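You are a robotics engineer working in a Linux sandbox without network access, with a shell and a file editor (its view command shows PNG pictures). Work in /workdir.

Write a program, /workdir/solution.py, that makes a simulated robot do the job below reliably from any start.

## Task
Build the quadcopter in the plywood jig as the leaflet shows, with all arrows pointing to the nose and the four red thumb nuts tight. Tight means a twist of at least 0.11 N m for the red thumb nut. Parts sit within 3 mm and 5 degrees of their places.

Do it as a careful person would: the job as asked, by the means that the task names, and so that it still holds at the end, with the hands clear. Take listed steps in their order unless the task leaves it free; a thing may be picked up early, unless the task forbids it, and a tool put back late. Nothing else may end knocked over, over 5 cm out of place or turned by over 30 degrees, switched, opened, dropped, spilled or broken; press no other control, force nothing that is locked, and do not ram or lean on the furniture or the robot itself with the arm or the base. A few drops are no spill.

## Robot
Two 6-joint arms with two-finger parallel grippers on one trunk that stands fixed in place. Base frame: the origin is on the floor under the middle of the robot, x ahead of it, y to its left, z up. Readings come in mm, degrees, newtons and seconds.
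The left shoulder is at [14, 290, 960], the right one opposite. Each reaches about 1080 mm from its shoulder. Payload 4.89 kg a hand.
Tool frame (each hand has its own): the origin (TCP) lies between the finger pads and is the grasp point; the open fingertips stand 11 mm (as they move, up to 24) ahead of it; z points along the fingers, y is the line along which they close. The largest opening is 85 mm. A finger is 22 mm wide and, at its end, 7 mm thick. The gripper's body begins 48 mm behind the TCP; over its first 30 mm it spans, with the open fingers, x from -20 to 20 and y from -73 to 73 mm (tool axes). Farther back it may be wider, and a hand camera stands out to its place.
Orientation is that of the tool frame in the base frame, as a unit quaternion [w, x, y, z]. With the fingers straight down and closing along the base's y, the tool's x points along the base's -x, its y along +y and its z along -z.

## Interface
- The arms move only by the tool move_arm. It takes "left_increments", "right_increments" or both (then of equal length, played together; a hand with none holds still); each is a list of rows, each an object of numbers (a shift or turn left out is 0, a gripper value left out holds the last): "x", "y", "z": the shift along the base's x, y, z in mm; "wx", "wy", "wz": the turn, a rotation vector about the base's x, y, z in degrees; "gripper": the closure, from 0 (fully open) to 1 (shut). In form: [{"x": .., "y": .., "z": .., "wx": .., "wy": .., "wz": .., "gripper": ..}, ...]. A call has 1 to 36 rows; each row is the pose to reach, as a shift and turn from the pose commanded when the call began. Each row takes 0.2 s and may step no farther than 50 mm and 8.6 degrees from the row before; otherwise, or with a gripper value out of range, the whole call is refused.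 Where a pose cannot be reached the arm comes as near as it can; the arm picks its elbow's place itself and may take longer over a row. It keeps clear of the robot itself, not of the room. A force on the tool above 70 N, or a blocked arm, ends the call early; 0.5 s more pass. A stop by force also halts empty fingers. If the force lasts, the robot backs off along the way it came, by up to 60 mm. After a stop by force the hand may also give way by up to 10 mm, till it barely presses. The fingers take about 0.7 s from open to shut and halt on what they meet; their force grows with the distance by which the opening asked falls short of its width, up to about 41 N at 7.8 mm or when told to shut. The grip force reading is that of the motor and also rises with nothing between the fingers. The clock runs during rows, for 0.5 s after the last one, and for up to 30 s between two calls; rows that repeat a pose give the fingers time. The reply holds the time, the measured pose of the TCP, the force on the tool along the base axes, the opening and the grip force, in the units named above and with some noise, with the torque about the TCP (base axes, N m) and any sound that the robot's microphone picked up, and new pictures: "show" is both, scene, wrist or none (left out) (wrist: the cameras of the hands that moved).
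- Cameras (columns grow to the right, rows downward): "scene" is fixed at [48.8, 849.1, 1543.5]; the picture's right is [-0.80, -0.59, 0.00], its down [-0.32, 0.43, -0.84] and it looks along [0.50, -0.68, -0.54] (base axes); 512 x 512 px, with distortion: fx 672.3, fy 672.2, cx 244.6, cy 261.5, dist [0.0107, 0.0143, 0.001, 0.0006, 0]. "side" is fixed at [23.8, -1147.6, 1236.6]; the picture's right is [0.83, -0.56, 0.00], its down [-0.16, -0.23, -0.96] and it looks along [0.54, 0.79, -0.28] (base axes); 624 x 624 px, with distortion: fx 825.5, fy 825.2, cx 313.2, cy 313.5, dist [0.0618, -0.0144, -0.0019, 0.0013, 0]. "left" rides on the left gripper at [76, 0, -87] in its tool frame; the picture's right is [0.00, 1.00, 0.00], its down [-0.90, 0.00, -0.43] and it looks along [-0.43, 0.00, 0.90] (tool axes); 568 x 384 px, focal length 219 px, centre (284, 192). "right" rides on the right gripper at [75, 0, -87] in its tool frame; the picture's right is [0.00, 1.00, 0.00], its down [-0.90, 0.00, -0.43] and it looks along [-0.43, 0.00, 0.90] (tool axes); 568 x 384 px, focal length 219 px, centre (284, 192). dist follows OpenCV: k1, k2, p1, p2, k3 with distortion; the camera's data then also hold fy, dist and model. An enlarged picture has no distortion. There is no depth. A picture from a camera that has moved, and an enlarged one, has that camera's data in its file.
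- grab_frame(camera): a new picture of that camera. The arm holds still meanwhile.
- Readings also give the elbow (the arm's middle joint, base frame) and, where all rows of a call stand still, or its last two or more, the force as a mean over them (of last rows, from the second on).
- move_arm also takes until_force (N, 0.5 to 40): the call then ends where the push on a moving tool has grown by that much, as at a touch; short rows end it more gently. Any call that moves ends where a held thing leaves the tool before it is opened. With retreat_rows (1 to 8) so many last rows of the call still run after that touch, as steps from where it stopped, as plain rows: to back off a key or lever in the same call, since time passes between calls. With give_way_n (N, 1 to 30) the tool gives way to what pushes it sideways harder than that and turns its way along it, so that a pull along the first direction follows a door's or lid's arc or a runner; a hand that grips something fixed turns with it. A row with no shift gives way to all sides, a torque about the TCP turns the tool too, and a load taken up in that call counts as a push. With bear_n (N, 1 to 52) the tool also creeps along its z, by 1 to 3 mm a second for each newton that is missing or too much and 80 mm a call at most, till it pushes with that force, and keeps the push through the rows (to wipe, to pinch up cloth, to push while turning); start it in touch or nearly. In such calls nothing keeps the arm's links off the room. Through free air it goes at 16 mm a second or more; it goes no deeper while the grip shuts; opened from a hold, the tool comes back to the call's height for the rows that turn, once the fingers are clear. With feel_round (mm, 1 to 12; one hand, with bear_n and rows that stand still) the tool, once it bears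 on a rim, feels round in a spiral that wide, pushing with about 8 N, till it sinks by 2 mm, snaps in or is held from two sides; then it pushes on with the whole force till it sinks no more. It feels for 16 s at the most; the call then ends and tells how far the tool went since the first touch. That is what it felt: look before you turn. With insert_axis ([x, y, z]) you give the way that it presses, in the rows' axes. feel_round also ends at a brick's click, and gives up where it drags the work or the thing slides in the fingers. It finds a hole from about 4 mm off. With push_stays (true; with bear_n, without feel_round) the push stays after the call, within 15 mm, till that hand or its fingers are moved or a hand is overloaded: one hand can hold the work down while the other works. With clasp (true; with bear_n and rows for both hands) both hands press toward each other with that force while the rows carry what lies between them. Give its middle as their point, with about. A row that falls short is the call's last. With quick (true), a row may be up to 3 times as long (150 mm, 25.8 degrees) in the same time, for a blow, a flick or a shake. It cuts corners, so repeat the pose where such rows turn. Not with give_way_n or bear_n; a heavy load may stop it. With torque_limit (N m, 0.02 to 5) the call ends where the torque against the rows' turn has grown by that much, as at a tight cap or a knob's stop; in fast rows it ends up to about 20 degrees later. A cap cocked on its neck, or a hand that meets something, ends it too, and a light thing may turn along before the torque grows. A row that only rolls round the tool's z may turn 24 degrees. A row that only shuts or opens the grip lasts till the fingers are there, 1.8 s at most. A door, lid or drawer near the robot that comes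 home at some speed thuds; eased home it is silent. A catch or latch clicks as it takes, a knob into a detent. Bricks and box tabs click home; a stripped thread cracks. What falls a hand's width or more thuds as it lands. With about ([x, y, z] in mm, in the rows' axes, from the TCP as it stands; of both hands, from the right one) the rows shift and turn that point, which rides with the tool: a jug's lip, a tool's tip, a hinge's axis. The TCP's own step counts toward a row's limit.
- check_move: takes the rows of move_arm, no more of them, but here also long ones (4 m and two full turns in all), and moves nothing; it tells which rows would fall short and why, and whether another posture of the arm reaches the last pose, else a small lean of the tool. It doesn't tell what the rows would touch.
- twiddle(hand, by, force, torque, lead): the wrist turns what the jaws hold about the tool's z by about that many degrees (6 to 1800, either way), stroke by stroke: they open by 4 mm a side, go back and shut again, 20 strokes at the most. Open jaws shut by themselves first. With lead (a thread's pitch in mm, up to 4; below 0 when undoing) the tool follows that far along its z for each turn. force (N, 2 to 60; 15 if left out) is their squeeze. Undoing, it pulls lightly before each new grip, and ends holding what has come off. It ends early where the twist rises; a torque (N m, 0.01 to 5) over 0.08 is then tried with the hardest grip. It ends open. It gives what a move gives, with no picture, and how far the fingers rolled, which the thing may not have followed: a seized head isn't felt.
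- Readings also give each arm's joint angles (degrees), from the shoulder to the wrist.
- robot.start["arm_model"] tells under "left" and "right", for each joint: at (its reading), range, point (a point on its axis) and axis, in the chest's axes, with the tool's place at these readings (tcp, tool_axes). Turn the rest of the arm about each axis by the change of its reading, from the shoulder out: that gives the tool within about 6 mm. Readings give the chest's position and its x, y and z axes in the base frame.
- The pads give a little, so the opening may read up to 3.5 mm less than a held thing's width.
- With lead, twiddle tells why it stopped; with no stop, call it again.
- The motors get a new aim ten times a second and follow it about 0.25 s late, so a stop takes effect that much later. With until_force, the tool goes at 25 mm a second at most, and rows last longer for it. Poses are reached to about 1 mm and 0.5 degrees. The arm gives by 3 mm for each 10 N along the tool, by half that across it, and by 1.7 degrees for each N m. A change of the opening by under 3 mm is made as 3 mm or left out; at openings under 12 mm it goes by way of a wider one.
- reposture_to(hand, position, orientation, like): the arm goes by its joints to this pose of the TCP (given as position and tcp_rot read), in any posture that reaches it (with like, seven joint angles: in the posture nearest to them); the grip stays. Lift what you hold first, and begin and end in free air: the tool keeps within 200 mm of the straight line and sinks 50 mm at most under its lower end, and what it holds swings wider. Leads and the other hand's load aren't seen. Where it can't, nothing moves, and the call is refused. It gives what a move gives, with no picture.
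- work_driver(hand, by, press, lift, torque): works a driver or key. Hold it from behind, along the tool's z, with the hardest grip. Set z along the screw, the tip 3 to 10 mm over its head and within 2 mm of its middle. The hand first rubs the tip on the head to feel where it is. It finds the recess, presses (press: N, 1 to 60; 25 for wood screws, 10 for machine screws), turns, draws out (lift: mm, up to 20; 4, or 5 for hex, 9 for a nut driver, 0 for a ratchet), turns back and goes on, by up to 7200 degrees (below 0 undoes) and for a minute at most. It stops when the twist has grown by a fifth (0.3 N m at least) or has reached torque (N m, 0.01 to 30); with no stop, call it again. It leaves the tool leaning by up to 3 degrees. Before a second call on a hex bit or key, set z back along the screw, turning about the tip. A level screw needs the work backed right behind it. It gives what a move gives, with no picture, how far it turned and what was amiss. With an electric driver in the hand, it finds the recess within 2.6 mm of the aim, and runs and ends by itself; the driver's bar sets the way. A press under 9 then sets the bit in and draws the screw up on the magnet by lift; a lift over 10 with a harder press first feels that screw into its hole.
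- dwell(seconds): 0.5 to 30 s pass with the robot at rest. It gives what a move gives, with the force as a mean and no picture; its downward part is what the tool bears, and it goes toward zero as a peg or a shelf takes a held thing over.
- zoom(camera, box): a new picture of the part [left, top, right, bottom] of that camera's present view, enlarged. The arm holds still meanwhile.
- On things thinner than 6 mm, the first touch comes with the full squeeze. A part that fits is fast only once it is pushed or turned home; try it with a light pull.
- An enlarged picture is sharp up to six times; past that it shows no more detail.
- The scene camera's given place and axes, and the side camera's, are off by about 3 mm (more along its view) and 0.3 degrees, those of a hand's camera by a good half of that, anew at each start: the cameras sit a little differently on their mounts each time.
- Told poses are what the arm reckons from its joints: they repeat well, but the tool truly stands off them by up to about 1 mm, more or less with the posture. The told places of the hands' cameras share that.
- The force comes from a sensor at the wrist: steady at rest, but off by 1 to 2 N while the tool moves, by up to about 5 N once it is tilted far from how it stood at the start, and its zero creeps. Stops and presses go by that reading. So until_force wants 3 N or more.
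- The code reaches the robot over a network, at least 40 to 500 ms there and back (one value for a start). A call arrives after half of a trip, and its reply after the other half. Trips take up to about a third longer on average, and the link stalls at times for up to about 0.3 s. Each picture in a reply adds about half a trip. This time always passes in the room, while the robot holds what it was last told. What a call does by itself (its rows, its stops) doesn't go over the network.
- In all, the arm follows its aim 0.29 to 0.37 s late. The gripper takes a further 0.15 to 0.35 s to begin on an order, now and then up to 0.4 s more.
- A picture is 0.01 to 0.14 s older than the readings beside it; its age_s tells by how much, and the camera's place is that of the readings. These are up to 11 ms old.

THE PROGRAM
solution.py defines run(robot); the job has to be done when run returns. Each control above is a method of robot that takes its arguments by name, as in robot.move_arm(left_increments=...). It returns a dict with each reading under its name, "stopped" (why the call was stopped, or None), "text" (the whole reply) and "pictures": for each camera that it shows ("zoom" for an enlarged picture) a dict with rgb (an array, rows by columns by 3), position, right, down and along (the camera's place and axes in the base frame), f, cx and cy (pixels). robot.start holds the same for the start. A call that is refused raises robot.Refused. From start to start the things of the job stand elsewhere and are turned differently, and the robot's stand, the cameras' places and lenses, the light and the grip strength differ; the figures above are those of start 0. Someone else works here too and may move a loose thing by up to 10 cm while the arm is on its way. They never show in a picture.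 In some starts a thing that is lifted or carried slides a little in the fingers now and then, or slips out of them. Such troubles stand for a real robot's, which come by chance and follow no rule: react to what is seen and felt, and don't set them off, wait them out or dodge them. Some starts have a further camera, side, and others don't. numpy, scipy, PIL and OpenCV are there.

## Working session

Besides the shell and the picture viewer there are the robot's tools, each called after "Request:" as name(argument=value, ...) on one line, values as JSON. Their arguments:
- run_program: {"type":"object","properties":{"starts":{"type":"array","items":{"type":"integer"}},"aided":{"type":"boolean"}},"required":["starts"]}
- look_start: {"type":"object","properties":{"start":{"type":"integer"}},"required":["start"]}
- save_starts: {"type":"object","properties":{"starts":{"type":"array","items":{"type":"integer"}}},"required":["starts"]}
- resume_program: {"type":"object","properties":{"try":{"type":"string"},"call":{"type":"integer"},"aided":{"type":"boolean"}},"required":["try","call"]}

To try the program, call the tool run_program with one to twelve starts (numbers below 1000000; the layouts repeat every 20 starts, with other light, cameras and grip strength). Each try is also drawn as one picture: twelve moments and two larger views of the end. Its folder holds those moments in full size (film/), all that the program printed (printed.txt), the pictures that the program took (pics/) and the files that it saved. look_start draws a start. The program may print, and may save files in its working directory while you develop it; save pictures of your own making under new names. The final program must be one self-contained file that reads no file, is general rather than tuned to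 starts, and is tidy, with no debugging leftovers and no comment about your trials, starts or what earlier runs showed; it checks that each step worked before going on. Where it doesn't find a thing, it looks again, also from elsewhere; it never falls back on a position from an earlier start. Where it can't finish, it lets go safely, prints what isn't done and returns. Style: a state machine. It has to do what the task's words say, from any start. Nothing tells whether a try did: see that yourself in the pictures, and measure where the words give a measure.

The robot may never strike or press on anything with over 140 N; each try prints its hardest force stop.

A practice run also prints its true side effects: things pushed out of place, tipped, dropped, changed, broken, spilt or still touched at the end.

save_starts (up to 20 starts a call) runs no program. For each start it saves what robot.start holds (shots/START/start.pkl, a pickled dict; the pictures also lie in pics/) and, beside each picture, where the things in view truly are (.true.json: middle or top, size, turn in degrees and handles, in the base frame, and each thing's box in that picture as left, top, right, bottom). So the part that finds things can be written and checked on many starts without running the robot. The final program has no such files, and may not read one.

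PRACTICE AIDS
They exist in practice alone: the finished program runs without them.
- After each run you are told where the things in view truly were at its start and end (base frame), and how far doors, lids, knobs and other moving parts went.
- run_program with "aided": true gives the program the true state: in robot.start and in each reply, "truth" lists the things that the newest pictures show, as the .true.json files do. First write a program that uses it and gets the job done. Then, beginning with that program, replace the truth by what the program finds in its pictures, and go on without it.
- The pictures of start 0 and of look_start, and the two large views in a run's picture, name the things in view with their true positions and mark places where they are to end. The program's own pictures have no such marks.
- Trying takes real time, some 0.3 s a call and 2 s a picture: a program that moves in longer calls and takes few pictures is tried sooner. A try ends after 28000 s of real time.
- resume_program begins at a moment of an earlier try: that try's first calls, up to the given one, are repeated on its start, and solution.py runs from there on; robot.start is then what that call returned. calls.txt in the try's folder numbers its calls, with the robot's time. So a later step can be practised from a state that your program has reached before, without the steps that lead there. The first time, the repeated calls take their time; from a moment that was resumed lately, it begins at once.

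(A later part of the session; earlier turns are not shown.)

```bash
cd /workdir/dev; for r in 23 26 27 31 32 35 37; do echo "-- $r"; grep -A1 -E "twiddle \{|SHORT thumb" ../runs/019_start$r/debug.txt | grep -v "^--" | grep -v "\] tighten" | sed -e "s/twiddle {'hand': //; s/, 'by': 1800, 'force': 20, 'torque': 0.17, 'lead': 0.7}//; s/  */ /g" | cut -c1-200 | paste -sd' ' | sed 's/\[[0-9]* [0-9]*\] text fingers rolled:/R/g; s/\(\[[0-9]* [0-9]*\] \)/\n\1/g' | grep -v EXP | cut -c1-230; done
```

```text
-- 23

[322 654] SHORT thumb nut [-0.41 0.66 4.28 0. -0.01 -0.17] rise 8.5 
[323 720] 'right' pos [754.6, 96.8, 830.6] F [-0.9, 0.3, -0.2] T [-0.05, -0.12, -0.01] w 24.8 | 0 R 1110.0 / strokes: 7 
[327 802] 'right' pos [754.4, 96.8, 830.6] F [-0.9, 0.4, 0.0] T [-0.06, -0.11, 0.01] w 24.8 | the twist at the wrist rose to the torque asked for 0 R 1054.0 / strokes: 8 / stopped: the twist at the wrist rose to the torque asked f
[358 867] SHORT thumb nut [-0.04 0.35 4.24 -0.02 0.08 0.21] rise 8.5 
[359 933] 'left' pos [816.2, 162.0, 831.7] F [-0.3, -1.0, 0.0] T [0.16, -0.04, 0.0] w 24.8 | 0 R 1060.0 / strokes: 7 
[362 1004] 'left' pos [815.5, 162.1, 828.6] F [-0.4, -0.3, -0.2] T [0.06, -0.06, 0.01] w 24.8 | 0 R 1060.0 / strokes: 7 
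[365 1037] 'left' pos [816.3, 161.4, 829.6] F [0.5, -0.1, 0.6] T [0.04, 0.07, -0.01] w 24.8 | the twist at the wrist rose to the torque asked for 0 R 161.0 / strokes: 4 / stopped: the twist at the wrist rose to the torque asked fo
[383 1070] SHORT thumb nut [ 0.11 0.04 4.29 -0.02 -0.19 0.07] rise 8.5 
[384 1135] 'left' pos [752.6, 161.5, 829.8] F [0.2, -0.5, 0.5] T [0.1, 0.03, -0.01] w 24.8 | 0 R 1060.0 / strokes: 7 
[387 1208] 'left' pos [752.5, 162.1, 829.8] F [0.1, -1.0, 0.0] T [0.16, 0.02, 0.02] w 24.8 | 0 R 1060.0 / strokes: 7 
[390 1242] 'left' pos [752.8, 162.0, 829.7] F [0.1, -0.3, 0.2] T [0.05, 0.01, 0.01] w 24.8 | the twist at the wrist rose to the torque asked for 0 R 161.0 / strokes: 4 / stopped: the twist at the wrist rose to the torque asked for
[408 1270] SHORT thumb nut [ 0.05 -0.09 4. -0.11 -0.14 -0.04] rise 8.5 
[409 1335] 'left' pos [816.2, 97.4, 830.9] F [0.3, -0.3, 0.0] T [0.05, 0.04, 0.01] w 24.8 | 0 R 1060.0 / strokes: 7 
[412 1408] 'left' pos [816.7, 98.1, 828.3] F [0.4, -0.1, -0.2] T [0.02, 0.06, 0.0] w 24.8 | 0 R 1060.0 / strokes: 7 
[415 1441] 'left' pos [816.0, 97.5, 828.8] F [-0.2, -0.3, 0.5] T [0.05, -0.03, 0.03] w 24.8 | the twist at the wrist rose to the torque asked for 0 R 161.0 / strokes: 4 / stopped: the twist at the wrist rose to the torque asked fo
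[421 1463] 'left', 'by': 360, 'force': 20, 'torque': 0.12, 'lead': 0.7} pos [816.4, 97.4, 829.8] F [0.1, -0.3, 0.2] T [0.05, 0.02, 0.02] w 24.8 | the twist at the wrist rose to the torque asked for 0 R 0.0 / strokes: 2 / stopped: 
[422 1475] 'left', 'by': 360, 'force': 20, 'torque': 0.17, 'lead': 0.7} pos [816.4, 97.5, 829.8] F [0.2, -0.2, 0.3] T [0.04, 0.02, 0.01] w 24.8 | the twist at the wrist rose to the torque asked for 0 R 0.0 / strokes: 2 / stopped: 
[423 1507] 'left', 'by': 360, 'force': 20, 'torque': 0.22, 'lead': 0.7} pos [816.4, 97.7, 829.3] F [-0.3, -0.2, 0.1] T [0.03, -0.03, 0.01] w 24.8 | the twist at the wrist rose to the torque asked for  R 212.0 / strokes: 4 / stoppe
[424 1538] 'left', 'by': 360, 'force': 20, 'torque': 0.3, 'lead': 0.7} pos [817.1, 98.2, 828.7] F [0.2, 0.0, 0.1] T [0.0, 0.05, 0.01] w 24.8 | it turns too hard, or the strokes slip, at about 0.24 N m R 194.0 / strokes: 4 / stoppe
[425 1570] 'left', 'by': 360, 'force': 20, 'torque': 0.4, 'lead': 0.7} pos [816.2, 96.8, 827.8] F [0.0, 0.3, -0.2] T [-0.02, 0.01, 0.02] w 24.8 | 0 R 360.0 / strokes: 3 
[426 1599] 'left', 'by': 360, 'force': 20, 'torque': 0.6, 'lead': 0.7} pos [816.4, 97.1, 827.1] F [0.3, -0.2, -0.2] T [0.04, 0.05, 0.01] w 24.8 | 0 R 360.0 / strokes: 3
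-- 26

[341 663] SHORT thumb nut [ 0.6 -0.05 4.73 -0.28 0.03 0.05] rise 8.5 
[342 728] 'left' pos [717.5, 218.4, 832.6] F [-1.0, -0.6, 0.2] T [0.12, -0.12, -0.01] w 25.2 | 0 R 1100.0 / strokes: 7 
[346 811] 'left' pos [717.3, 218.9, 831.6] F [-0.7, -1.1, -0.5] T [0.18, -0.1, 0.0] w 24.8 | it turns too hard, or the strokes slip, at about 0.16 N m 0 R 1060.0 / strokes: 8 / stopped: it turns too hard, or the strokes slip, at a
[350 887] 'left' pos [717.9, 218.7, 830.0] F [-0.9, 0.1, 0.6] T [0.02, -0.12, -0.01] w 25.2 | the twist at the wrist rose to the torque asked for 0 R 661.0 / strokes: 7 / stopped: the twist at the wrist rose to the torque asked fo
[368 917] SHORT thumb nut [ 0.15 0.31 4.48 -0.16 -0.08 0.24] rise 8.5 
[369 982] 'left' pos [763.3, 172.8, 832.3] F [-0.8, -0.3, 0.6] T [0.06, -0.11, -0.03] w 24.8 | 0 R 1100.0 / strokes: 7 
[373 1057] 'left' pos [762.6, 174.4, 830.3] F [-1.0, -0.8, 0.2] T [0.12, -0.13, -0.02] w 24.8 | 0 R 1100.0 / strokes: 7 
[377 1141] 'left' pos [762.2, 173.4, 828.7] F [-0.6, -0.6, 0.2] T [0.1, -0.07, 0.01] w 24.8 | the twist at the wrist rose to the torque asked for 0 R 756.0 / strokes: 8 / stopped: the twist at the wrist rose to the torque asked fo
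[395 1168] SHORT thumb nut [ 0.02 0.05 4.6 0.2 -0.07 -0.17] rise 8.5 
[396 1234] 'left' pos [672.1, 174.1, 833.7] F [-0.9, -0.4, 0.5] T [0.07, -0.11, 0.0] w 24.8 | 0 R 1110.0 / strokes: 7 
[400 1309] 'left' pos [672.6, 173.4, 829.6] F [-0.4, -1.2, 0.2] T [0.17, -0.02, -0.01] w 24.8 | 0 R 1110.0 / strokes: 7 
[404 1352] 'left' pos [672.7, 173.7, 829.7] F [-0.2, -1.6, 0.4] T [0.23, 0.01, 0.02] w 25.2 | the twist at the wrist rose to the torque asked for 0 R 288.0 / strokes: 4 / stopped: the twist at the wrist rose to the torque asked fo
[436 1418] SHORT thumb nut [ 0.61 0.3 4.46 0.07 0.15 -0.1 ] rise 8.5 
[437 1482] 'left' pos [717.9, 127.3, 831.8] F [-0.1, -1.5, 0.6] T [0.21, 0.03, 0.02] w 24.8 | 0 R 1110.0 / strokes: 7 
[441 1557] 'left' pos [717.5, 127.7, 830.4] F [0.0, -2.6, 0.0] T [0.36, 0.04, 0.02] w 25.2 | 0 R 1110.0 / strokes: 7 
[445 1626] 'left' pos [717.3, 127.7, 829.8] F [-0.1, -2.1, -0.2] T [0.3, 0.02, 0.0] w 25.2 | 0 R 750.0 / strokes: 7 
[449 1696] 'left' pos [718.5, 127.9, 829.8] F [-0.5, -1.8, -0.2] T [0.25, -0.07, 0.0] w 24.8 | 0 R 750.0 / strokes: 7 
[453 1768] 'left' pos [718.2, 128.0, 829.4] F [-0.5, -1.8, -0.3] T [0.27, -0.06, 0.0] w 24.8 | 0 R 930.0 / strokes: 6
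-- 27

[322 651] SHORT thumb nut [-0.07 -0.05 4.3 -0.11 -0. -0.06] rise 8.5 
[323 717] 'left' pos [866.8, 162.9, 831.2] F [-1.3, -0.3, 0.2] T [0.02, -0.18, 0.0] w 24.8 | 0 R 1060.0 / strokes: 7 
[326 789] 'left' pos [867.2, 163.4, 829.3] F [-1.3, 0.0, 0.1] T [-0.01, -0.17, 0.01] w 24.8 | 0 R 1060.0 / strokes: 7 
[330 823] 'left' pos [867.0, 162.9, 829.8] F [-1.0, 0.2, -0.2] T [-0.04, -0.12, 0.01] w 24.8 | the twist at the wrist rose to the torque asked for 0 R 161.0 / strokes: 4 / stopped: the twist at the wrist rose to the torque asked f
[348 851] SHORT thumb nut [-0.08 -0.56 4.38 -0.01 0.15 -0.08] rise 8.5 
[349 916] 'left' pos [802.8, 163.3, 830.4] F [-1.1, -0.1, 0.2] T [0.0, -0.16, 0.0] w 24.8 | 0 R 1060.0 / strokes: 7 
[352 988] 'left' pos [802.6, 163.3, 828.6] F [-0.7, 0.5, 0.1] T [-0.07, -0.11, 0.01] w 24.8 | 0 R 1060.0 / strokes: 7 
[355 1022] 'left' pos [802.6, 163.0, 828.5] F [-0.8, 0.1, -0.2] T [-0.02, -0.11, 0.01] w 24.8 | the twist at the wrist rose to the torque asked for 0 R 161.0 / strokes: 4 / stopped: the twist at the wrist rose to the torque asked 
[388 1097] SHORT thumb nut [0.08 0.01 4.83 0.28 0.03 0.16] rise 8.5 
[389 1162] 'left' pos [802.7, 97.9, 831.3] F [-1.0, -0.4, 1.0] T [0.06, -0.15, 0.02] w 24.8 | 0 R 1060.0 / strokes: 7 
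[392 1233] 'left' pos [802.9, 99.2, 830.0] F [-1.1, -0.2, 0.1] T [0.03, -0.15, 0.01] w 24.8 | 0 R 1060.0 / strokes: 7 
[395 1268] 'left' pos [803.4, 99.2, 829.5] F [-0.8, 0.1, 0.4] T [0.0, -0.11, 0.01] w 24.8 | the twist at the wrist rose to the torque asked for 0 R 161.0 / strokes: 4 / stopped: the twist at the wrist rose to the torque asked for 
[428 1344] SHORT thumb nut [ 0.13 0.14 4.82 -0.22 -0.11 0.37] rise 8.5 
[429 1409] 'left' pos [866.5, 97.9, 831.8] F [-0.9, 0.1, -0.5] T [0.0, -0.12, 0.0] w 24.8 | 0 R 1060.0 / strokes: 7 
[432 1481] 'left' pos [867.0, 98.0, 829.2] F [-0.8, 0.1, 0.7] T [0.0, -0.11, 0.0] w 24.8 | 0 R 1060.0 / strokes: 7 
[435 1514] 'left' pos [866.2, 98.6, 830.0] F [-0.7, -0.3, 0.2] T [0.07, -0.1, -0.01] w 24.8 | the twist at the wrist rose to the torque asked for 0 R 161.0 / strokes: 4 / stopped: the twist at the wrist rose to the torque asked fo
[441 1536] 'left', 'by': 360, 'force': 20, 'torque': 0.12, 'lead': 0.7} pos [867.0, 98.9, 829.6] F [-1.5, -0.3, 0.2] T [0.06, -0.22, -0.01] w 24.8 | the twist at the wrist rose to the torque asked for R 1.0 / strokes: 2 / stopped:
[442 1548] 'left', 'by': 360, 'force': 20, 'torque': 0.17, 'lead': 0.7} pos [867.2, 98.4, 829.6] F [-1.3, 0.4, 0.1] T [-0.04, -0.17, 0.0] w 24.8 | the twist at the wrist rose to the torque asked for 0 R 0.0 / strokes: 2 / stopped:
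[443 1592] 'left', 'by': 360, 'force': 20, 'torque': 0.22, 'lead': 0.7} pos [867.0, 98.3, 829.4] F [-0.1, 0.4, 0.5] T [-0.03, 0.0, -0.01] w 24.8 | 0 R 360.0 / strokes: 6 
[444 1634] 'left', 'by': 360, 'force': 20, 'torque': 0.3, 'lead': 0.7} pos [866.6, 98.7, 829.3] F [-1.0, -0.3, 0.3] T [0.06, -0.13, 0.0] w 24.8 | it turns too hard, or the strokes slip, at about 0.21  R 320.0 / strokes: 5 / stoppe
[445 1675] 'left', 'by': 360, 'force': 20, 'torque': 0.4, 'lead': 0.7} pos [866.5, 98.7, 829.2] F [-0.9, -0.1, 0.0] T [0.04, -0.14, -0.01] w 24.8 | 0 R 360.0 / strokes: 6 
[446 1704] 'left', 'by': 360, 'force': 20, 'torque': 0.6, 'lead': 0.7} pos [866.7, 98.6, 829.0] F [-0.6, 0.5, 1.1] T [-0.04, -0.09, 0.0] w 24.8 | it turns too hard, or the strokes slip, at about 0.20  R 206.0 / strokes: 4 / stoppe
-- 31

[319 648] SHORT thumb nut [-0.19 -0.11 5.11 -0.25 -0.13 0.19] rise 8.5 
[320 713] 'right' pos [752.9, 98.6, 833.4] F [-0.7, -0.5, 0.1] T [0.05, -0.08, -0.01] w 24.8 | 0 R 1110.0 / strokes: 7 
[324 797] 'right' pos [752.7, 98.8, 831.1] F [0.1, -0.7, -0.1] T [0.1, 0.02, 0.0] w 24.8 | the twist at the wrist rose to the torque asked for 0 R 1053.0 / strokes: 8 / stopped: the twist at the wrist rose to the torque asked for 
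[342 830] SHORT thumb nut [-0.04 0.06 4.31 -0.05 -0.09 -0.18] rise 8.5 
[343 896] 'right' pos [752.4, 162.4, 832.1] F [0.2, 0.0, 0.3] T [-0.01, 0.05, -0.01] w 24.8 | 0 R 1110.0 / strokes: 7 
[347 980] 'right' pos [752.6, 162.5, 831.2] F [-0.2, -0.3, 0.2] T [0.02, -0.01, -0.01] w 24.8 | the twist at the wrist rose to the torque asked for 0 R 1053.0 / strokes: 8 / stopped: the twist at the wrist rose to the torque asked
[366 1016] SHORT thumb nut [-0.22 0.25 4.42 0.29 -0.18 0.21] rise 8.5 
[367 1083] 'left' pos [816.2, 162.2, 831.4] F [-1.3, -0.1, -0.2] T [-0.02, -0.2, -0.01] w 24.5 | 0 R 1060.0 / strokes: 7 
[371 1156] 'left' pos [816.4, 161.2, 828.6] F [-1.0, 0.1, -0.6] T [-0.08, -0.17, -0.02] w 24.8 | 0 R 1060.0 / strokes: 7 
[374 1190] 'left' pos [816.1, 161.3, 830.2] F [-0.7, 0.0, -0.7] T [-0.04, -0.11, 0.01] w 24.8 | the twist at the wrist rose to the torque asked for 0 R 161.0 / strokes: 4 / stopped: the twist at the wrist rose to the torque asked 
[392 1221] SHORT thumb nut [-0.33 -0.15 5.14 0.08 0.26 -0.09] rise 8.5 
[393 1287] 'left' pos [816.6, 98.1, 832.3] F [-1.2, -0.4, -0.1] T [0.02, -0.22, 0.01] w 24.8 | 0 R 1070.0 / strokes: 7 
[397 1362] 'left' pos [816.4, 97.9, 830.0] F [-1.0, 0.6, -0.4] T [-0.14, -0.18, 0.01] w 24.8 | 0 R 1070.0 / strokes: 7 
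[401 1388] 'left' pos [816.7, 97.4, 830.1] F [-0.8, 0.5, -0.2] T [-0.13, -0.15, 0.02] w 24.8 | the twist at the wrist rose to the torque asked for 0 R 64.0 / strokes: 2 / stopped: the twist at the wrist rose to the torque asked fo
[407 1409] 'left', 'by': 360, 'force': 20, 'torque': 0.12, 'lead': 0.7} pos [817.0, 97.6, 830.1] F [-1.1, 0.0, -0.3] T [-0.05, -0.21, 0.01] w 24.8 | the twist at the wrist rose to the torque asked for R 1.0 / strokes: 2 / stopped:
[408 1422] 'left', 'by': 360, 'force': 20, 'torque': 0.17, 'lead': 0.7} pos [817.1, 97.5, 830.0] F [-1.0, 0.5, -0.1] T [-0.14, -0.2, 0.02] w 24.8 | the twist at the wrist rose to the torque asked for  R 1.0 / strokes: 2 / stopped:
[409 1435] 'left', 'by': 360, 'force': 20, 'torque': 0.22, 'lead': 0.7} pos [817.3, 97.3, 830.0] F [-0.1, -0.5, 0.0] T [0.02, -0.05, 0.01] w 24.8 | the twist at the wrist rose to the torque asked for  R 0.0 / strokes: 2 / stopped:
[410 1469] 'left', 'by': 360, 'force': 20, 'torque': 0.3, 'lead': 0.7} pos [816.6, 97.1, 829.8] F [-0.8, 0.4, -0.6] T [-0.1, -0.15, 0.03] w 24.8 | 0 R 360.0 / strokes: 4 
[411 1502] 'left', 'by': 360, 'force': 20, 'torque': 0.4, 'lead': 0.7} pos [815.3, 97.8, 829.1] F [-1.3, 0.1, -0.6] T [-0.06, -0.22, 0.0] w 24.8 | 0 R 360.0 / strokes: 4 
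[412 1531] 'left', 'by': 360, 'force': 20, 'torque': 0.6, 'lead': 0.7} pos [816.1, 97.2, 828.0] F [-1.1, 0.0, -0.7] T [-0.08, -0.18, 0.01] w 24.8 | it turns too hard, or the strokes slip, at about 0.2 R 151.0 / strokes: 4 / stoppe
-- 32

[324 658] SHORT thumb nut [ 0.08 -0.09 4.32 0.25 -0.08 -0.08] rise 8.5 
[325 723] 'right' pos [803.1, 11.4, 832.6] F [0.2, 0.4, 0.1] T [-0.05, 0.03, -0.03] w 25.2 | 0 R 1120.0 / strokes: 7 
[329 799] 'right' pos [803.6, 11.9, 831.4] F [-0.2, 0.5, -0.2] T [-0.09, -0.05, -0.03] w 24.8 | 0 R 1120.0 / strokes: 7 
[333 883] 'right' pos [804.4, 11.1, 830.3] F [-0.1, 0.4, 0.1] T [-0.05, -0.03, -0.04] w 24.8 | 0 R 702.0 / strokes: 7 
[336 957] 'right' pos [803.8, 12.4, 830.8] F [-0.3, 0.2, 0.2] T [-0.03, -0.06, -0.05] w 25.2 | the twist at the wrist rose to the torque asked for 0 R 461.0 / strokes: 8 / stopped: the twist at the wrist rose to the torque asked f
[354 991] SHORT thumb nut [-0.04 -0.22 3.6 -0.12 0.04 0.05] rise 8.5 
[355 1057] 'right' pos [804.1, -52.6, 833.1] F [0.1, 0.6, 0.4] T [-0.1, -0.02, -0.04] w 24.8 | 0 R 1120.0 / strokes: 7 
[359 1133] 'right' pos [803.3, -51.7, 830.3] F [-0.2, 0.5, 0.5] T [-0.08, -0.06, -0.03] w 24.8 | 0 R 1120.0 / strokes: 7 
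[363 1202] 'right' pos [803.9, -51.7, 831.0] F [-0.2, 0.7, 0.3] T [-0.1, -0.07, -0.03] w 24.8 | 0 R 641.0 / strokes: 7 
[367 1252] 'right' pos [803.9, -52.0, 830.9] F [-0.3, 0.6, 0.5] T [-0.11, -0.08, -0.05] w 24.8 | the twist at the wrist rose to the torque asked for 0 R 256.0 / strokes: 5 / stopped: the twist at the wrist rose to the torque asked
[385 1283] SHORT thumb nut [ 0.08 0.15 4.71 -0.05 0.18 0.15] rise 8.5 
[386 1348] 'right' pos [868.0, -52.1, 833.3] F [-0.3, 0.8, 0.6] T [-0.12, -0.08, -0.05] w 24.8 | 0 R 1130.0 / strokes: 7 
[390 1425] 'right' pos [867.4, -52.5, 831.2] F [-0.1, 0.6, 0.1] T [-0.11, -0.04, -0.04] w 25.2 | 0 R 1130.0 / strokes: 7 
[394 1510] 'right' pos [866.9, -52.2, 830.1] F [-0.4, 0.9, 0.1] T [-0.16, -0.09, -0.03] w 25.2 | the twist at the wrist rose to the torque asked for 0 R 430.0 / strokes: 10 / stopped: the twist at the wrist rose to the torque aske
[426 1587] SHORT thumb nut [0.24 0.15 4.33 0.15 0.25 0.11] rise 8.5 
[427 1651] 'left' pos [867.2, 11.9, 832.0] F [0.4, -0.1, 1.2] T [0.02, 0.07, -0.03] w 24.8 | 0 R 980.0 / strokes: 6 
[430 1719] 'left' pos [866.3, 11.9, 829.6] F [-0.1, -0.4, 0.5] T [0.08, 0.0, -0.03] w 25.2 | 0 R 980.0 / strokes: 6 
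[433 1806] 'left' pos [867.0, 11.6, 829.7] F [1.4, -0.4, 0.5] T [0.05, 0.23, -0.04] w 24.8 | 0 R 546.0 / strokes: 9 
[436 1900] 'left' pos [866.2, 11.5, 829.9] F [1.2, -0.6, -0.6] T [0.09, 0.2, -0.02] w 24.8 | 0 R 726.0 / strokes: 9 
[439 1982] 'left' pos [867.1, 11.4, 829.1] F [1.4, -1.0, 1.1] T [0.13, 0.23, -0.03] w 24.8 | 0 R 676.0 / strokes: 7
-- 35

[305 583] SHORT thumb nut [ 0.05 -0.41 4.63 -0.17 -0.01 -0.09] rise 8.5 
[306 647] 'left' pos [718.1, 219.0, 831.4] F [-0.2, 0.8, 0.6] T [-0.13, -0.01, 0.0] w 24.3 | 0 R 1100.0 / strokes: 7 
[310 726] 'left' pos [717.6, 218.9, 830.6] F [-0.6, 0.2, 0.5] T [-0.04, -0.07, 0.0] w 24.8 | the twist at the wrist rose to the torque asked for 0 R 1046.0 / strokes: 8 / stopped: the twist at the wrist rose to the torque asked fo
[328 757] SHORT thumb nut [ 0.17 -0.18 4.2 0.27 -0.1 -0.03] rise 8.5 
[329 821] 'left' pos [762.5, 173.8, 829.8] F [-0.1, 0.1, 0.7] T [-0.04, -0.01, 0.03] w 24.8 | 0 R 1110.0 / strokes: 7 
[333 901] 'left' pos [762.9, 173.4, 829.1] F [-0.7, -0.1, 0.7] T [-0.02, -0.09, 0.02] w 24.8 | the twist at the wrist rose to the torque asked for 0 R 1056.0 / strokes: 8 / stopped: the twist at the wrist rose to the torque asked 
[351 929] SHORT thumb nut [ 0.27 -0.05 4.37 0.08 -0.06 0.27] rise 8.5 
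[352 993] 'left' pos [672.6, 172.7, 831.3] F [-0.4, -0.1, 0.7] T [-0.03, -0.03, 0.04] w 24.3 | 0 R 1110.0 / strokes: 7 
[356 1073] 'left' pos [672.1, 173.8, 830.4] F [-0.5, -0.1, 0.6] T [-0.01, -0.06, 0.04] w 24.8 | the twist at the wrist rose to the torque asked for 0 R 1056.0 / strokes: 8 / stopped: the twist at the wrist rose to the torque asked
[374 1106] SHORT thumb nut [-0.07 -0.15 4.02 -0.12 -0.03 0.01] rise 8.5 
[375 1169] 'left' pos [718.4, 128.6, 831.5] F [-0.4, -0.2, 0.5] T [-0.01, -0.04, 0.03] w 24.8 | 0 R 1110.0 / strokes: 7 
[379 1249] 'left' pos [718.2, 128.6, 827.8] F [-0.3, -0.3, 0.6] T [0.02, -0.03, 0.02] w 24.8 | the twist at the wrist rose to the torque asked for 0 R 1056.0 / strokes: 8 / stopped: the twist at the wrist rose to the torque asked 
-- 37

[315 689] SHORT thumb nut [-0.64 0.29 4.33 -0.08 0.16 -0.26] rise 8.5 
[316 755] 'right' pos [752.5, 62.2, 832.3] F [0.7, -0.2, -0.9] T [0.04, 0.08, 0.0] w 24.8 | 0 R 1120.0 / strokes: 7 
[320 838] 'right' pos [753.3, 62.4, 830.0] F [0.1, -0.8, -0.5] T [0.12, -0.01, -0.03] w 24.8 | the twist at the wrist rose to the torque asked for 0 R 1062.0 / strokes: 8 / stopped: the twist at the wrist rose to the torque asked 
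[338 873] SHORT thumb nut [-0.31 0.3 4.5 0.01 0.13 0.22] rise 8.5 
[339 939] 'right' pos [753.1, -2.4, 833.0] F [0.6, -0.3, -0.5] T [0.06, 0.07, 0.0] w 24.8 | 0 R 1120.0 / strokes: 7 
[343 1024] 'right' pos [753.8, -1.9, 830.3] F [0.2, -0.8, -1.2] T [0.13, 0.01, 0.0] w 24.8 | the twist at the wrist rose to the torque asked for 0 R 1063.0 / strokes: 8 / stopped: the twist at the wrist rose to the torque asked fo
[361 1057] SHORT thumb nut [ 0.42 -0.5 4.72 -0.22 -0.12 0.04] rise 8.5 
[362 1123] 'right' pos [816.0, -2.0, 832.2] F [0.4, -0.1, -0.6] T [0.04, 0.02, -0.01] w 24.8 | 0 R 1120.0 / strokes: 7 
[366 1208] 'right' pos [816.7, -1.8, 829.7] F [0.5, -0.3, -0.3] T [0.06, 0.06, -0.01] w 24.8 | the twist at the wrist rose to the torque asked for 0 R 1055.0 / strokes: 8 / stopped: the twist at the wrist rose to the torque asked 
[384 1241] SHORT thumb nut [-0.31 0.16 4.88 0.13 0.03 -0.23] rise 8.5 
[385 1306] 'right' pos [816.3, 62.6, 832.1] F [0.3, 0.3, -0.8] T [-0.03, 0.02, 0.0] w 24.8 | 0 R 1120.0 / strokes: 7 
[389 1390] 'right' pos [816.9, 62.0, 829.1] F [0.7, 0.0, -1.0] T [0.04, 0.09, 0.0] w 24.8 | the twist at the wrist rose to the torque asked for 0 R 1062.0 / strokes: 8 / stopped: the twist at the wrist rose to the torque asked for
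[395 1414] 'right', 'by': 360, 'force': 20, 'torque': 0.12, 'lead': 0.7} pos [816.3, 62.5, 830.3] F [0.6, 0.1, -0.7] T [0.01, 0.08, -0.01] w 24.8 | the twist at the wrist rose to the torque asked for  R 0.0 / strokes: 2 / stopped:
[396 1426] 'right', 'by': 360, 'force': 20, 'torque': 0.17, 'lead': 0.7} pos [816.5, 62.5, 830.4] F [0.6, -0.2, -0.8] T [0.05, 0.06, -0.01] w 24.8 | the twist at the wrist rose to the torque asked for R 0.0 / strokes: 2 / stopped:
[397 1477] 'right', 'by': 360, 'force': 20, 'torque': 0.22, 'lead': 0.7} pos [816.6, 62.0, 830.1] F [0.5, 0.0, -0.7] T [0.03, 0.05, -0.01] w 24.8 | the twist at the wrist rose to the torque asked for  R 211.0 / strokes: 6 / stoppe
[398 1509] 'right', 'by': 360, 'force': 20, 'torque': 0.3, 'lead': 0.7} pos [815.7, 62.2, 829.5] F [0.2, -0.8, -0.6] T [0.15, 0.01, 0.0] w 24.8 | it turns too hard, or the strokes slip, at about 0.25  R 283.0 / strokes: 4 / stoppe
[399 1537] 'right', 'by': 360, 'force': 20, 'torque': 0.4, 'lead': 0.7} pos [815.9, 62.1, 829.9] F [-0.2, -0.8, -1.0] T [0.16, -0.03, 0.0] w 24.8 | it turns too hard, or the strokes slip, at about 0.2 R 126.0 / strokes: 4 / stoppe
[400 1564] 'right', 'by': 360, 'force': 20, 'torque': 0.6, 'lead': 0.7} pos [816.5, 62.4, 829.3] F [0.3, -0.5, -0.1] T [0.09, 0.02, 0.0] w 24.8 | it turns too hard, or the strokes slip, at about 0.25  R 135.0 / strokes: 4 / stoppe
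```

```bash
cd /workdir/dev; for r in 23 26 27 31 35 32 37; do echo "-- $r"; awk '/== video transmitter to \[/{f=1} f&&/\] release/{exit} f' ../runs/019_start$r/debug.txt | grep -E "fit#|SHORT|==|move_arm" | grep -v measure_work | sed 's/  */ /g' | cut -c1-170; done
```

```text
-- 23
[196 396] == video transmitter to [-61. 0. 2.5] left tilt 0 open 46 cost 7.1 score 0.88 [-15. 90. 16.]
[199 407] fit#87 refine v[87] sup 0.86 n 0 d [-0.53 -0.79 0. 0. -0. 0.21] at [783.53 39.45 751.88] 
[201 409] fit#88 approach v[87, 88] sup 0.93 n 256 d [ 0.01 -0.07 -0.57 -0. 0. 0.01] at [783.53 39.38 751.31] 
[201 409] fit#89 approach v[88] sup 0.99 n 155 d [-0.03 -0.04 0.02 0. 0.05 0. ] at [783.5 39.34 751.33] 
[202 413] move_arm {'until_force': 5} pos [783.8, 39.4, 779.4] F [-0.2, -0.4, -0.3] T [0.07, -0.03, -0.01] w 48.0 | 14
[205 417] fit#90 measure_held v[89] sup 0.80 n 121 d [ 0.33 -0.01 0.06 0. -0.24 0. ] at [783.8 39.13 781.7 ] 
[207 421] fit#91 measure_held v[90] sup 0.89 n 121 d [-0.86 0.02 1.41 0. 0.78 -0.01] at [846.09 130.37 828.16] MOVED [ 0.7 -1.4 0.78]
[211 423] fit#94 measure_held v[93] sup 0.88 n 121 d [ 0.03 0.04 -0.01 -0. -0.02 0. ] at [845.91 129.69 784.61] 
[212 429] move_arm {'until_force': 5} pos [845.7, 129.2, 798.4] F [-0.8, -0.9, -0.5] T [0.14, -0.08, -0.01] w 32.1 | stopped in row 17 27
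[212 429] SHORT video transmitter [-0.45 -0.2 9.58 0.12 0.07 0.26] rise 15.0
[213 432] move_arm {'until_force': 10} pos [845.7, 129.1, 790.4] F [-0.7, -0.3, 1.2] T [0.05, -0.03, -0.01] w 32.1 | stopped in row 15 15
[213 432] SHORT video transmitter [-0.45 -0.3 1.58 0.12 0.07 0.26] rise 15.0
-- 26
[187 358] == video transmitter to [-61. 0. 2.5] left tilt 0 open 46 cost 5.9 score 0.86 [154. 390. 5.]
[189 365] fit#83 refine v[84] sup 0.90 n 0 d [ 0.67 1.12 -0.01 -0. -0. -0.77] at [351.58 11.09 739.99] 
[191 367] fit#84 approach v[84, 85] sup 0.91 n 256 d [-0.01 -0.11 0.32 -0. -0.01 0.06] at [351.57 10.98 740.31] 
[191 367] fit#85 approach v[85] sup 1.00 n 155 d [ 0.02 -0.07 0.02 0.01 -0.05 -0.01] at [351.58 10.91 740.33] 
[192 371] move_arm {'until_force': 5} pos [351.2, 11.1, 767.8] F [-0.4, -1.2, 0.8] T [0.17, -0.03, 0.0] w 47.2 | 14
[195 375] fit#86 measure_held v[86] sup 0.87 n 121 d [ 1.45 0.14 2. 0.12 -1.28 -0.02] at [353.01 11.49 772.1 ] MOVED [ 1.17 -2.01 1.28]
[197 382] fit#87 measure_held v[87] sup 0.92 n 121 d [-0.01 0.07 0.03 0.1 0.1 -0. ] at [761.94 130.61 825.2 ] 
[201 385] fit#90 measure_held v[90] sup 0.83 n 121 d [ 0.02 0.03 -0.01 0.08 0.07 -0.01] at [761.82 130.85 784.45] 
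[202 390] move_arm {'until_force': 5} pos [761.3, 130.6, 799.5] F [-3.1, 0.8, -0.1] T [0.2, 0.01, 0.02] w 32.1 | stopped in row 16 26
[202 390] SHORT video transmitter [-0.4 0.84 11.17 0.02 0.38 0.16] rise 15.0
[203 393] move_arm {'until_force': 10} pos [761.0, 130.3, 791.0] F [-0.5, 0.0, 0.7] T [0.12, 0.0, 0.01] w 32.1 | stopped in row 14 16
[203 393] SHORT video transmitter [-0.71 0.65 2.68 0.28 0.4 0.06] rise 15.0
[204 393] fit#91 measure_held v[91] sup 0.84 n 121 d [ 0.01 0.02 -0. 0.08 0.07 -0.01] at [761.31 131.73 765.28] 
[204 393] SHORT video transmitter [-0.5 0.78 2.6 0.32 0.28 0.12] rise 15.0
-- 27
[193 383] == video transmitter to [-61. 0. 2.5] left tilt 0 open 46 cost 7.6 score 0.97 [-15. 90. 16.]
[196 394] fit#86 refine v[84] sup 0.92 n 0 d [ 0.29 0.62 -0.02 -0. 0. -0.07] at [832.32 42.82 752.16] 
[198 396] fit#87 approach v[84, 85] sup 0.86 n 265 d [-0.13 -0.11 0.93 -0. 0.01 -0.15] at [832.18 42.71 753.09] 
[198 396] fit#88 approach v[85] sup 1.00 n 155 d [ 0.05 -0.29 -0.04 0.04 0.13 0.02] at [832.23 42.42 753.05] 
[199 400] move_arm {'until_force': 5} pos [832.3, 42.0, 780.6] F [-1.1, 0.6, 0.2] T [-0.09, -0.15, 0.0] w 46.8 | 13
[202 403] fit#89 measure_held v[86] sup 0.92 n 120 d [-1.3 0.05 1.13 0.01 1.5 -0.01] at [830.93 42.54 783.65] MOVED [ 0.95 -1.12 1.5 ]
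[204 407] fit#90 measure_held v[87] sup 0.85 n 120 d [-0.02 0.02 0.04 0.01 -0.01 -0.02] at [895.2 132.09 827.26] 
[208 410] fit#93 measure_held v[90] sup 0.75 n 120 d [ 0.01 0.01 -0. 0. 0.02 -0.01] at [896.07 132.35 783.64] 
[209 414] move_arm {'until_force': 5} pos [895.9, 131.5, 800.2] F [-1.1, 0.3, -0.6] T [-0.06, -0.04, -0.03] w 32.0 | stopped in row 16 26
[209 414] SHORT video transmitter [-0.33 -0.15 10.82 -0.09 0.2 -0.27] rise 15.0
[210 418] move_arm {'until_force': 10} pos [895.9, 131.6, 791.9] F [-0.6, 0.6, 0.9] T [-0.1, -0.11, 0.0] w 32.0 | stopped in row 15 16
[210 418] SHORT video transmitter [-0.33 -0.05 2.52 -0.09 0.2 -0.27] rise 15.0
[211 418] fit#94 measure_held v[91] sup 0.77 n 120 d [ 0.02 0.01 -0. 0. 0.02 -0.01] at [895.06 132.67 765.33] 
[211 418] SHORT video transmitter [-0.44 0.27 2.91 -0.07 0.2 -0.28] rise 15.0
-- 31
[192 390] == video transmitter to [-61. 0. 2.5] left tilt 0 open 46 cost 6.9 score 0.90 [161. 330. 3.]
[195 399] fit#86 refine v[84] sup 0.98 n 0 d [-1.68 -0.06 0.02 0. 0.01 -0.03] at [ 639.29 -203.56 739.9 ] 
[197 401] fit#87 approach v[84, 85] sup 0.98 n 256 d [-0.05 -0.05 -0.03 -0. -0. 0.05] at [ 639.25 -203.62 739.87] 
[197 401] fit#88 approach v[85] sup 1.00 n 155 d [ 0.01 -0.03 0.01 -0.01 -0.07 -0. ] at [ 639.26 -203.65 739.88] 
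[198 405] move_arm {'until_force': 5} pos [640.0, -204.0, 767.2] F [-0.3, -0.2, 0.0] T [-0.02, -0.03, 0.02] w 46.8 | 14
[201 409] fit#89 measure_held v[86] sup 0.90 n 120 d [ 1.24 -0.3 1.91 -0.29 -1.2 0.01] at [ 640.5 -204.14 771.87] MOVED [ 1.01 -1.91 1.23]
[204 418] fit#90 measure_held v[87] sup 0.89 n 121 d [-0.02 0.02 0.01 -0.01 0.04 0.03] at [845.74 131.72 826.89] 
[208 421] fit#93 measure_held v[90] sup 0.89 n 121 d [-0. 0.01 -0. -0.01 0.03 0.03] at [845.45 131.08 783.98] 
[209 426] move_arm {'until_force': 5} pos [846.2, 129.4, 799.7] F [-1.8, -0.4, 0.3] T [-0.02, -0.07, 0.02] w 32.0 | stopped in row 16 26
[209 426] SHORT video transmitter [-0.44 -0.61 11.32 0.05 -0.23 -0.25] rise 15.0
[210 430] move_arm {'until_force': 10} pos [845.9, 129.9, 790.4] F [-0.9, -0.5, 0.5] T [0.0, -0.06, 0.02] w 32.0 | stopped in row 15 16
[210 430] SHORT video transmitter [-1.05 -0.12 2.02 0.04 0.45 0.2 ] rise 15.0
-- 35
[177 335] == video transmitter to [-61. 0. 2.5] left tilt 0 open 46 cost 6.3 score 0.79 [ 73. 390. 4.]
[179 339] fit#81 refine v[80] sup 0.87 n 0 d [-1.17 -1.11 0.01 0. 0. 0.01] at [401.3 -64.61 739.83] 
[181 341] fit#82 approach v[80, 81] sup 0.98 n 256 d [ 0.16 -0.17 0.27 0.01 0.01 0.14] at [401.46 -64.78 740.1 ] 
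[181 341] fit#83 approach v[81] sup 0.97 n 155 d [ 0.01 -0.01 -0.03 0.05 0.06 0. ] at [401.47 -64.79 740.06] 
[182 345] move_arm {'until_force': 5} pos [402.2, -64.4, 767.2] F [-0.1, 0.7, 0.7] T [-0.12, 0.0, 0.02] w 46.7 | 14
[185 348] fit#84 measure_held v[82] sup 0.88 n 122 d [-1.24 1.17 1.99 1.08 1.1 0. ] at [400.89 -63.29 772.36] MOVED [ 1.36 -1.99 1.54]
[188 359] fit#85 measure_held v[83] sup 0.77 n 122 d [ 0. 0.03 -0.01 0.01 0.01 0.02] at [761.25 129.42 826.27] 
[192 361] fit#88 measure_held v[86] sup 0.80 n 122 d [ 0. 0.03 -0.01 0.03 0.02 0.01] at [761.26 129.59 784.65] 
[193 368] move_arm {'until_force': 5} pos [761.3, 131.0, 790.4] F [0.0, 0.3, 1.9] T [-0.11, -0.03, 0.03] w 32.0 | stopped in row 23 27
[193 368] SHORT video transmitter [ 0.04 -0.08 2.95 0.08 -0.02 0.14] rise 15.0
[194 370] move_arm {'until_force': 10} pos [761.5, 131.0, 790.4] F [-0.4, 0.3, 2.1] T [-0.13, 0.01, 0.03] w 32.0 | stopped in row 10 12
[194 370] SHORT video transmitter [ 0.24 -0.08 2.95 0.08 -0.02 0.14] rise 15.0
[195 370] fit#89 measure_held v[87] sup 0.71 n 122 d [-0. 0.02 -0. 0.03 0.03 0. ] at [761.23 129.5 765.34] 
[195 370] SHORT video transmitter [ 0.18 -0.14 3.14 0.1 -0.14 0.07] rise 15.0
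-- 32
[189 390] == video transmitter to [-61. 0. 2.5] right tilt -10 open 46 cost 10.6 score 0.93 [ 23. 435. 2.]
[191 396] fit#85 refine v[84] sup 0.98 n 0 d [-0.54 -0.19 -0.04 -0. -0. -0.03] at [ 826.79 -443.52 739.99] 
[193 398] fit#86 approach v[84, 85] sup 0.86 n 256 d [ 0.07 -0.19 1.07 0. -0.01 0.13] at [ 826.86 -443.7 741.06] 
[193 398] fit#87 approach v[85] sup 0.86 n 155 d [ 0.02 -0.11 -0.07 0.04 -0.04 -0. ] at [ 826.89 -443.82 740.99] 
[194 402] move_arm {'until_force': 5} pos [829.3, -443.5, 771.0] F [0.6, -0.4, 0.6] T [0.07, 0.05, -0.01] w 46.8 | 13
[197 406] fit#88 measure_held v[86] sup 0.64 n 121 d [-0.49 -0.5 -0.22 -1.92 2.59 -0.01] at [ 826.03 -444.3 769.68] MOVED [ 0.19 0.22 -3.23]
[199 413] fit#89 measure_held v[87] sup 0.67 n 123 d [-1.27 0.01 1.12 0.01 -1.49 -0.01] at [894.54 -18.66 828.38] MOVED [ 1.53 -1.3 -1.49]
[203 416] fit#92 measure_held v[90] sup 0.65 n 122 d [-0.74 -0.04 0.47 0. 5.47 -0.03] at [895.77 -19.08 785.07] MOVED [-0.62 -0.17 5.47]
[204 422] move_arm {'until_force': 5} pos [894.9, -19.9, 803.2] F [-1.0, 0.0, 1.3] T [-0.07, 0.01, -0.06] w 32.0 | stopped in row 16 26
[204 422] SHORT video transmitter [-0.65 0.11 10.85 0.21 0.24 -0.04] rise 15.0
[205 424] move_arm {'until_force': 10} pos [894.8, -19.9, 802.8] F [-1.8, 0.2, 0.7] T [-0.1, 0.07, -0.05] w 32.0 | stopped in row 7 ( 16
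[205 424] SHORT video transmitter [-0.75 0.05 10.45 0.1 0.24 -0.05] rise 15.0
[206 424] fit#93 measure_held v[91] sup 0.61 n 122 d [ 0.02 -0.04 -0. 0.01 0.02 -0.01] at [895.82 -18.54 773.72] 
[206 424] SHORT video transmitter [-0.73 0.18 10.59 0.14 0.25 -0.09] rise 15.0
[209 428] fit#94 measure_held v[92] sup 0.61 n 122 d [ 0. -0.03 0.01 0. 0.03 -0.01] at [896.67 -19.17 827.38] 
[213 431] fit#97 measure_held v[95] sup 0.61 n 122 d [ 0.02 -0.04 -0. 0. 0.02 -0.01] at [896.62 -18.28 785.21] 
[214 436] move_arm {'until_force': 5} pos [894.8, -19.4, 803.0] F [-1.3, 0.5, 0.4] T [-0.14, 0.01, -0.05] w 32.0 | stopped in row 16 26
[214 436] SHORT video transmitter [-0.8 0.38 10.66 0.18 0.14 0.01] rise 15.0
[215 440] move_arm {'until_force': 10} pos [894.9, -19.5, 794.4] F [-0.4, 0.4, 0.9] T [-0.08, -0.02, -0.04] w 32.0 | stopped in row 16 16
[215 440] SHORT video transmitter [-0.75 0.22 2.06 0.07 0.25 -0. ] rise 15.0
-- 37
[188 398] == video transmitter to [-61. 0. 2.5] right tilt -10 open 46 cost 9.1 score 0.70 [ 58. 395. 3.]
[190 404] fit#85 refine v[85] sup 0.86 n 0 d [ 0.31 0.19 0.01 -0. 0. 0.02] at [ 731.68 -381.15 739.87] 
[192 407] fit#86 approach v[85, 86] sup 0.79 n 256 d [ 0.04 -0.08 0.31 -0. -0. -0.03] at [ 731.72 -381.23 740.17] 
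[192 407] fit#87 approach v[86] sup 0.83 n 155 d [ 0.04 -0.01 0.02 -0.02 -0.01 -0.01] at [ 731.76 -381.24 740.2 ] 
[193 411] move_arm {'until_force': 5} pos [731.4, -383.8, 769.9] F [0.2, 0.2, -0.3] T [-0.02, 0.02, 0.01] w 46.8 | 14
[196 415] fit#88 measure_held v[87] sup 0.66 n 121 d [-0.05 0.24 0.06 -0.07 -0.01 -0.02] at [ 731.46 -380.89 769.63] 
[198 422] fit#89 measure_held v[88] sup 0.73 n 123 d [-0.34 -0.01 0.8 0.01 -4.38 -0. ] at [845.77 30.72 827.58] MOVED [ 1.31 -1.03 -4.38]
[202 426] fit#92 measure_held v[91] sup 0.63 n 122 d [-0.73 -0.03 0.47 -0.01 5.22 -0.03] at [846.08 30.92 785.53] MOVED [-0.55 -0.2 5.22]
[203 433] move_arm {'until_force': 5} pos [844.2, 30.2, 793.1] F [0.1, 0.5, 0.8] T [-0.08, 0.03, -0.01] w 32.0 | stopped in row 24 27
[203 433] SHORT video transmitter [-0.2 -0.01 1.61 0.13 0.31 0.2 ] rise 15.0
```

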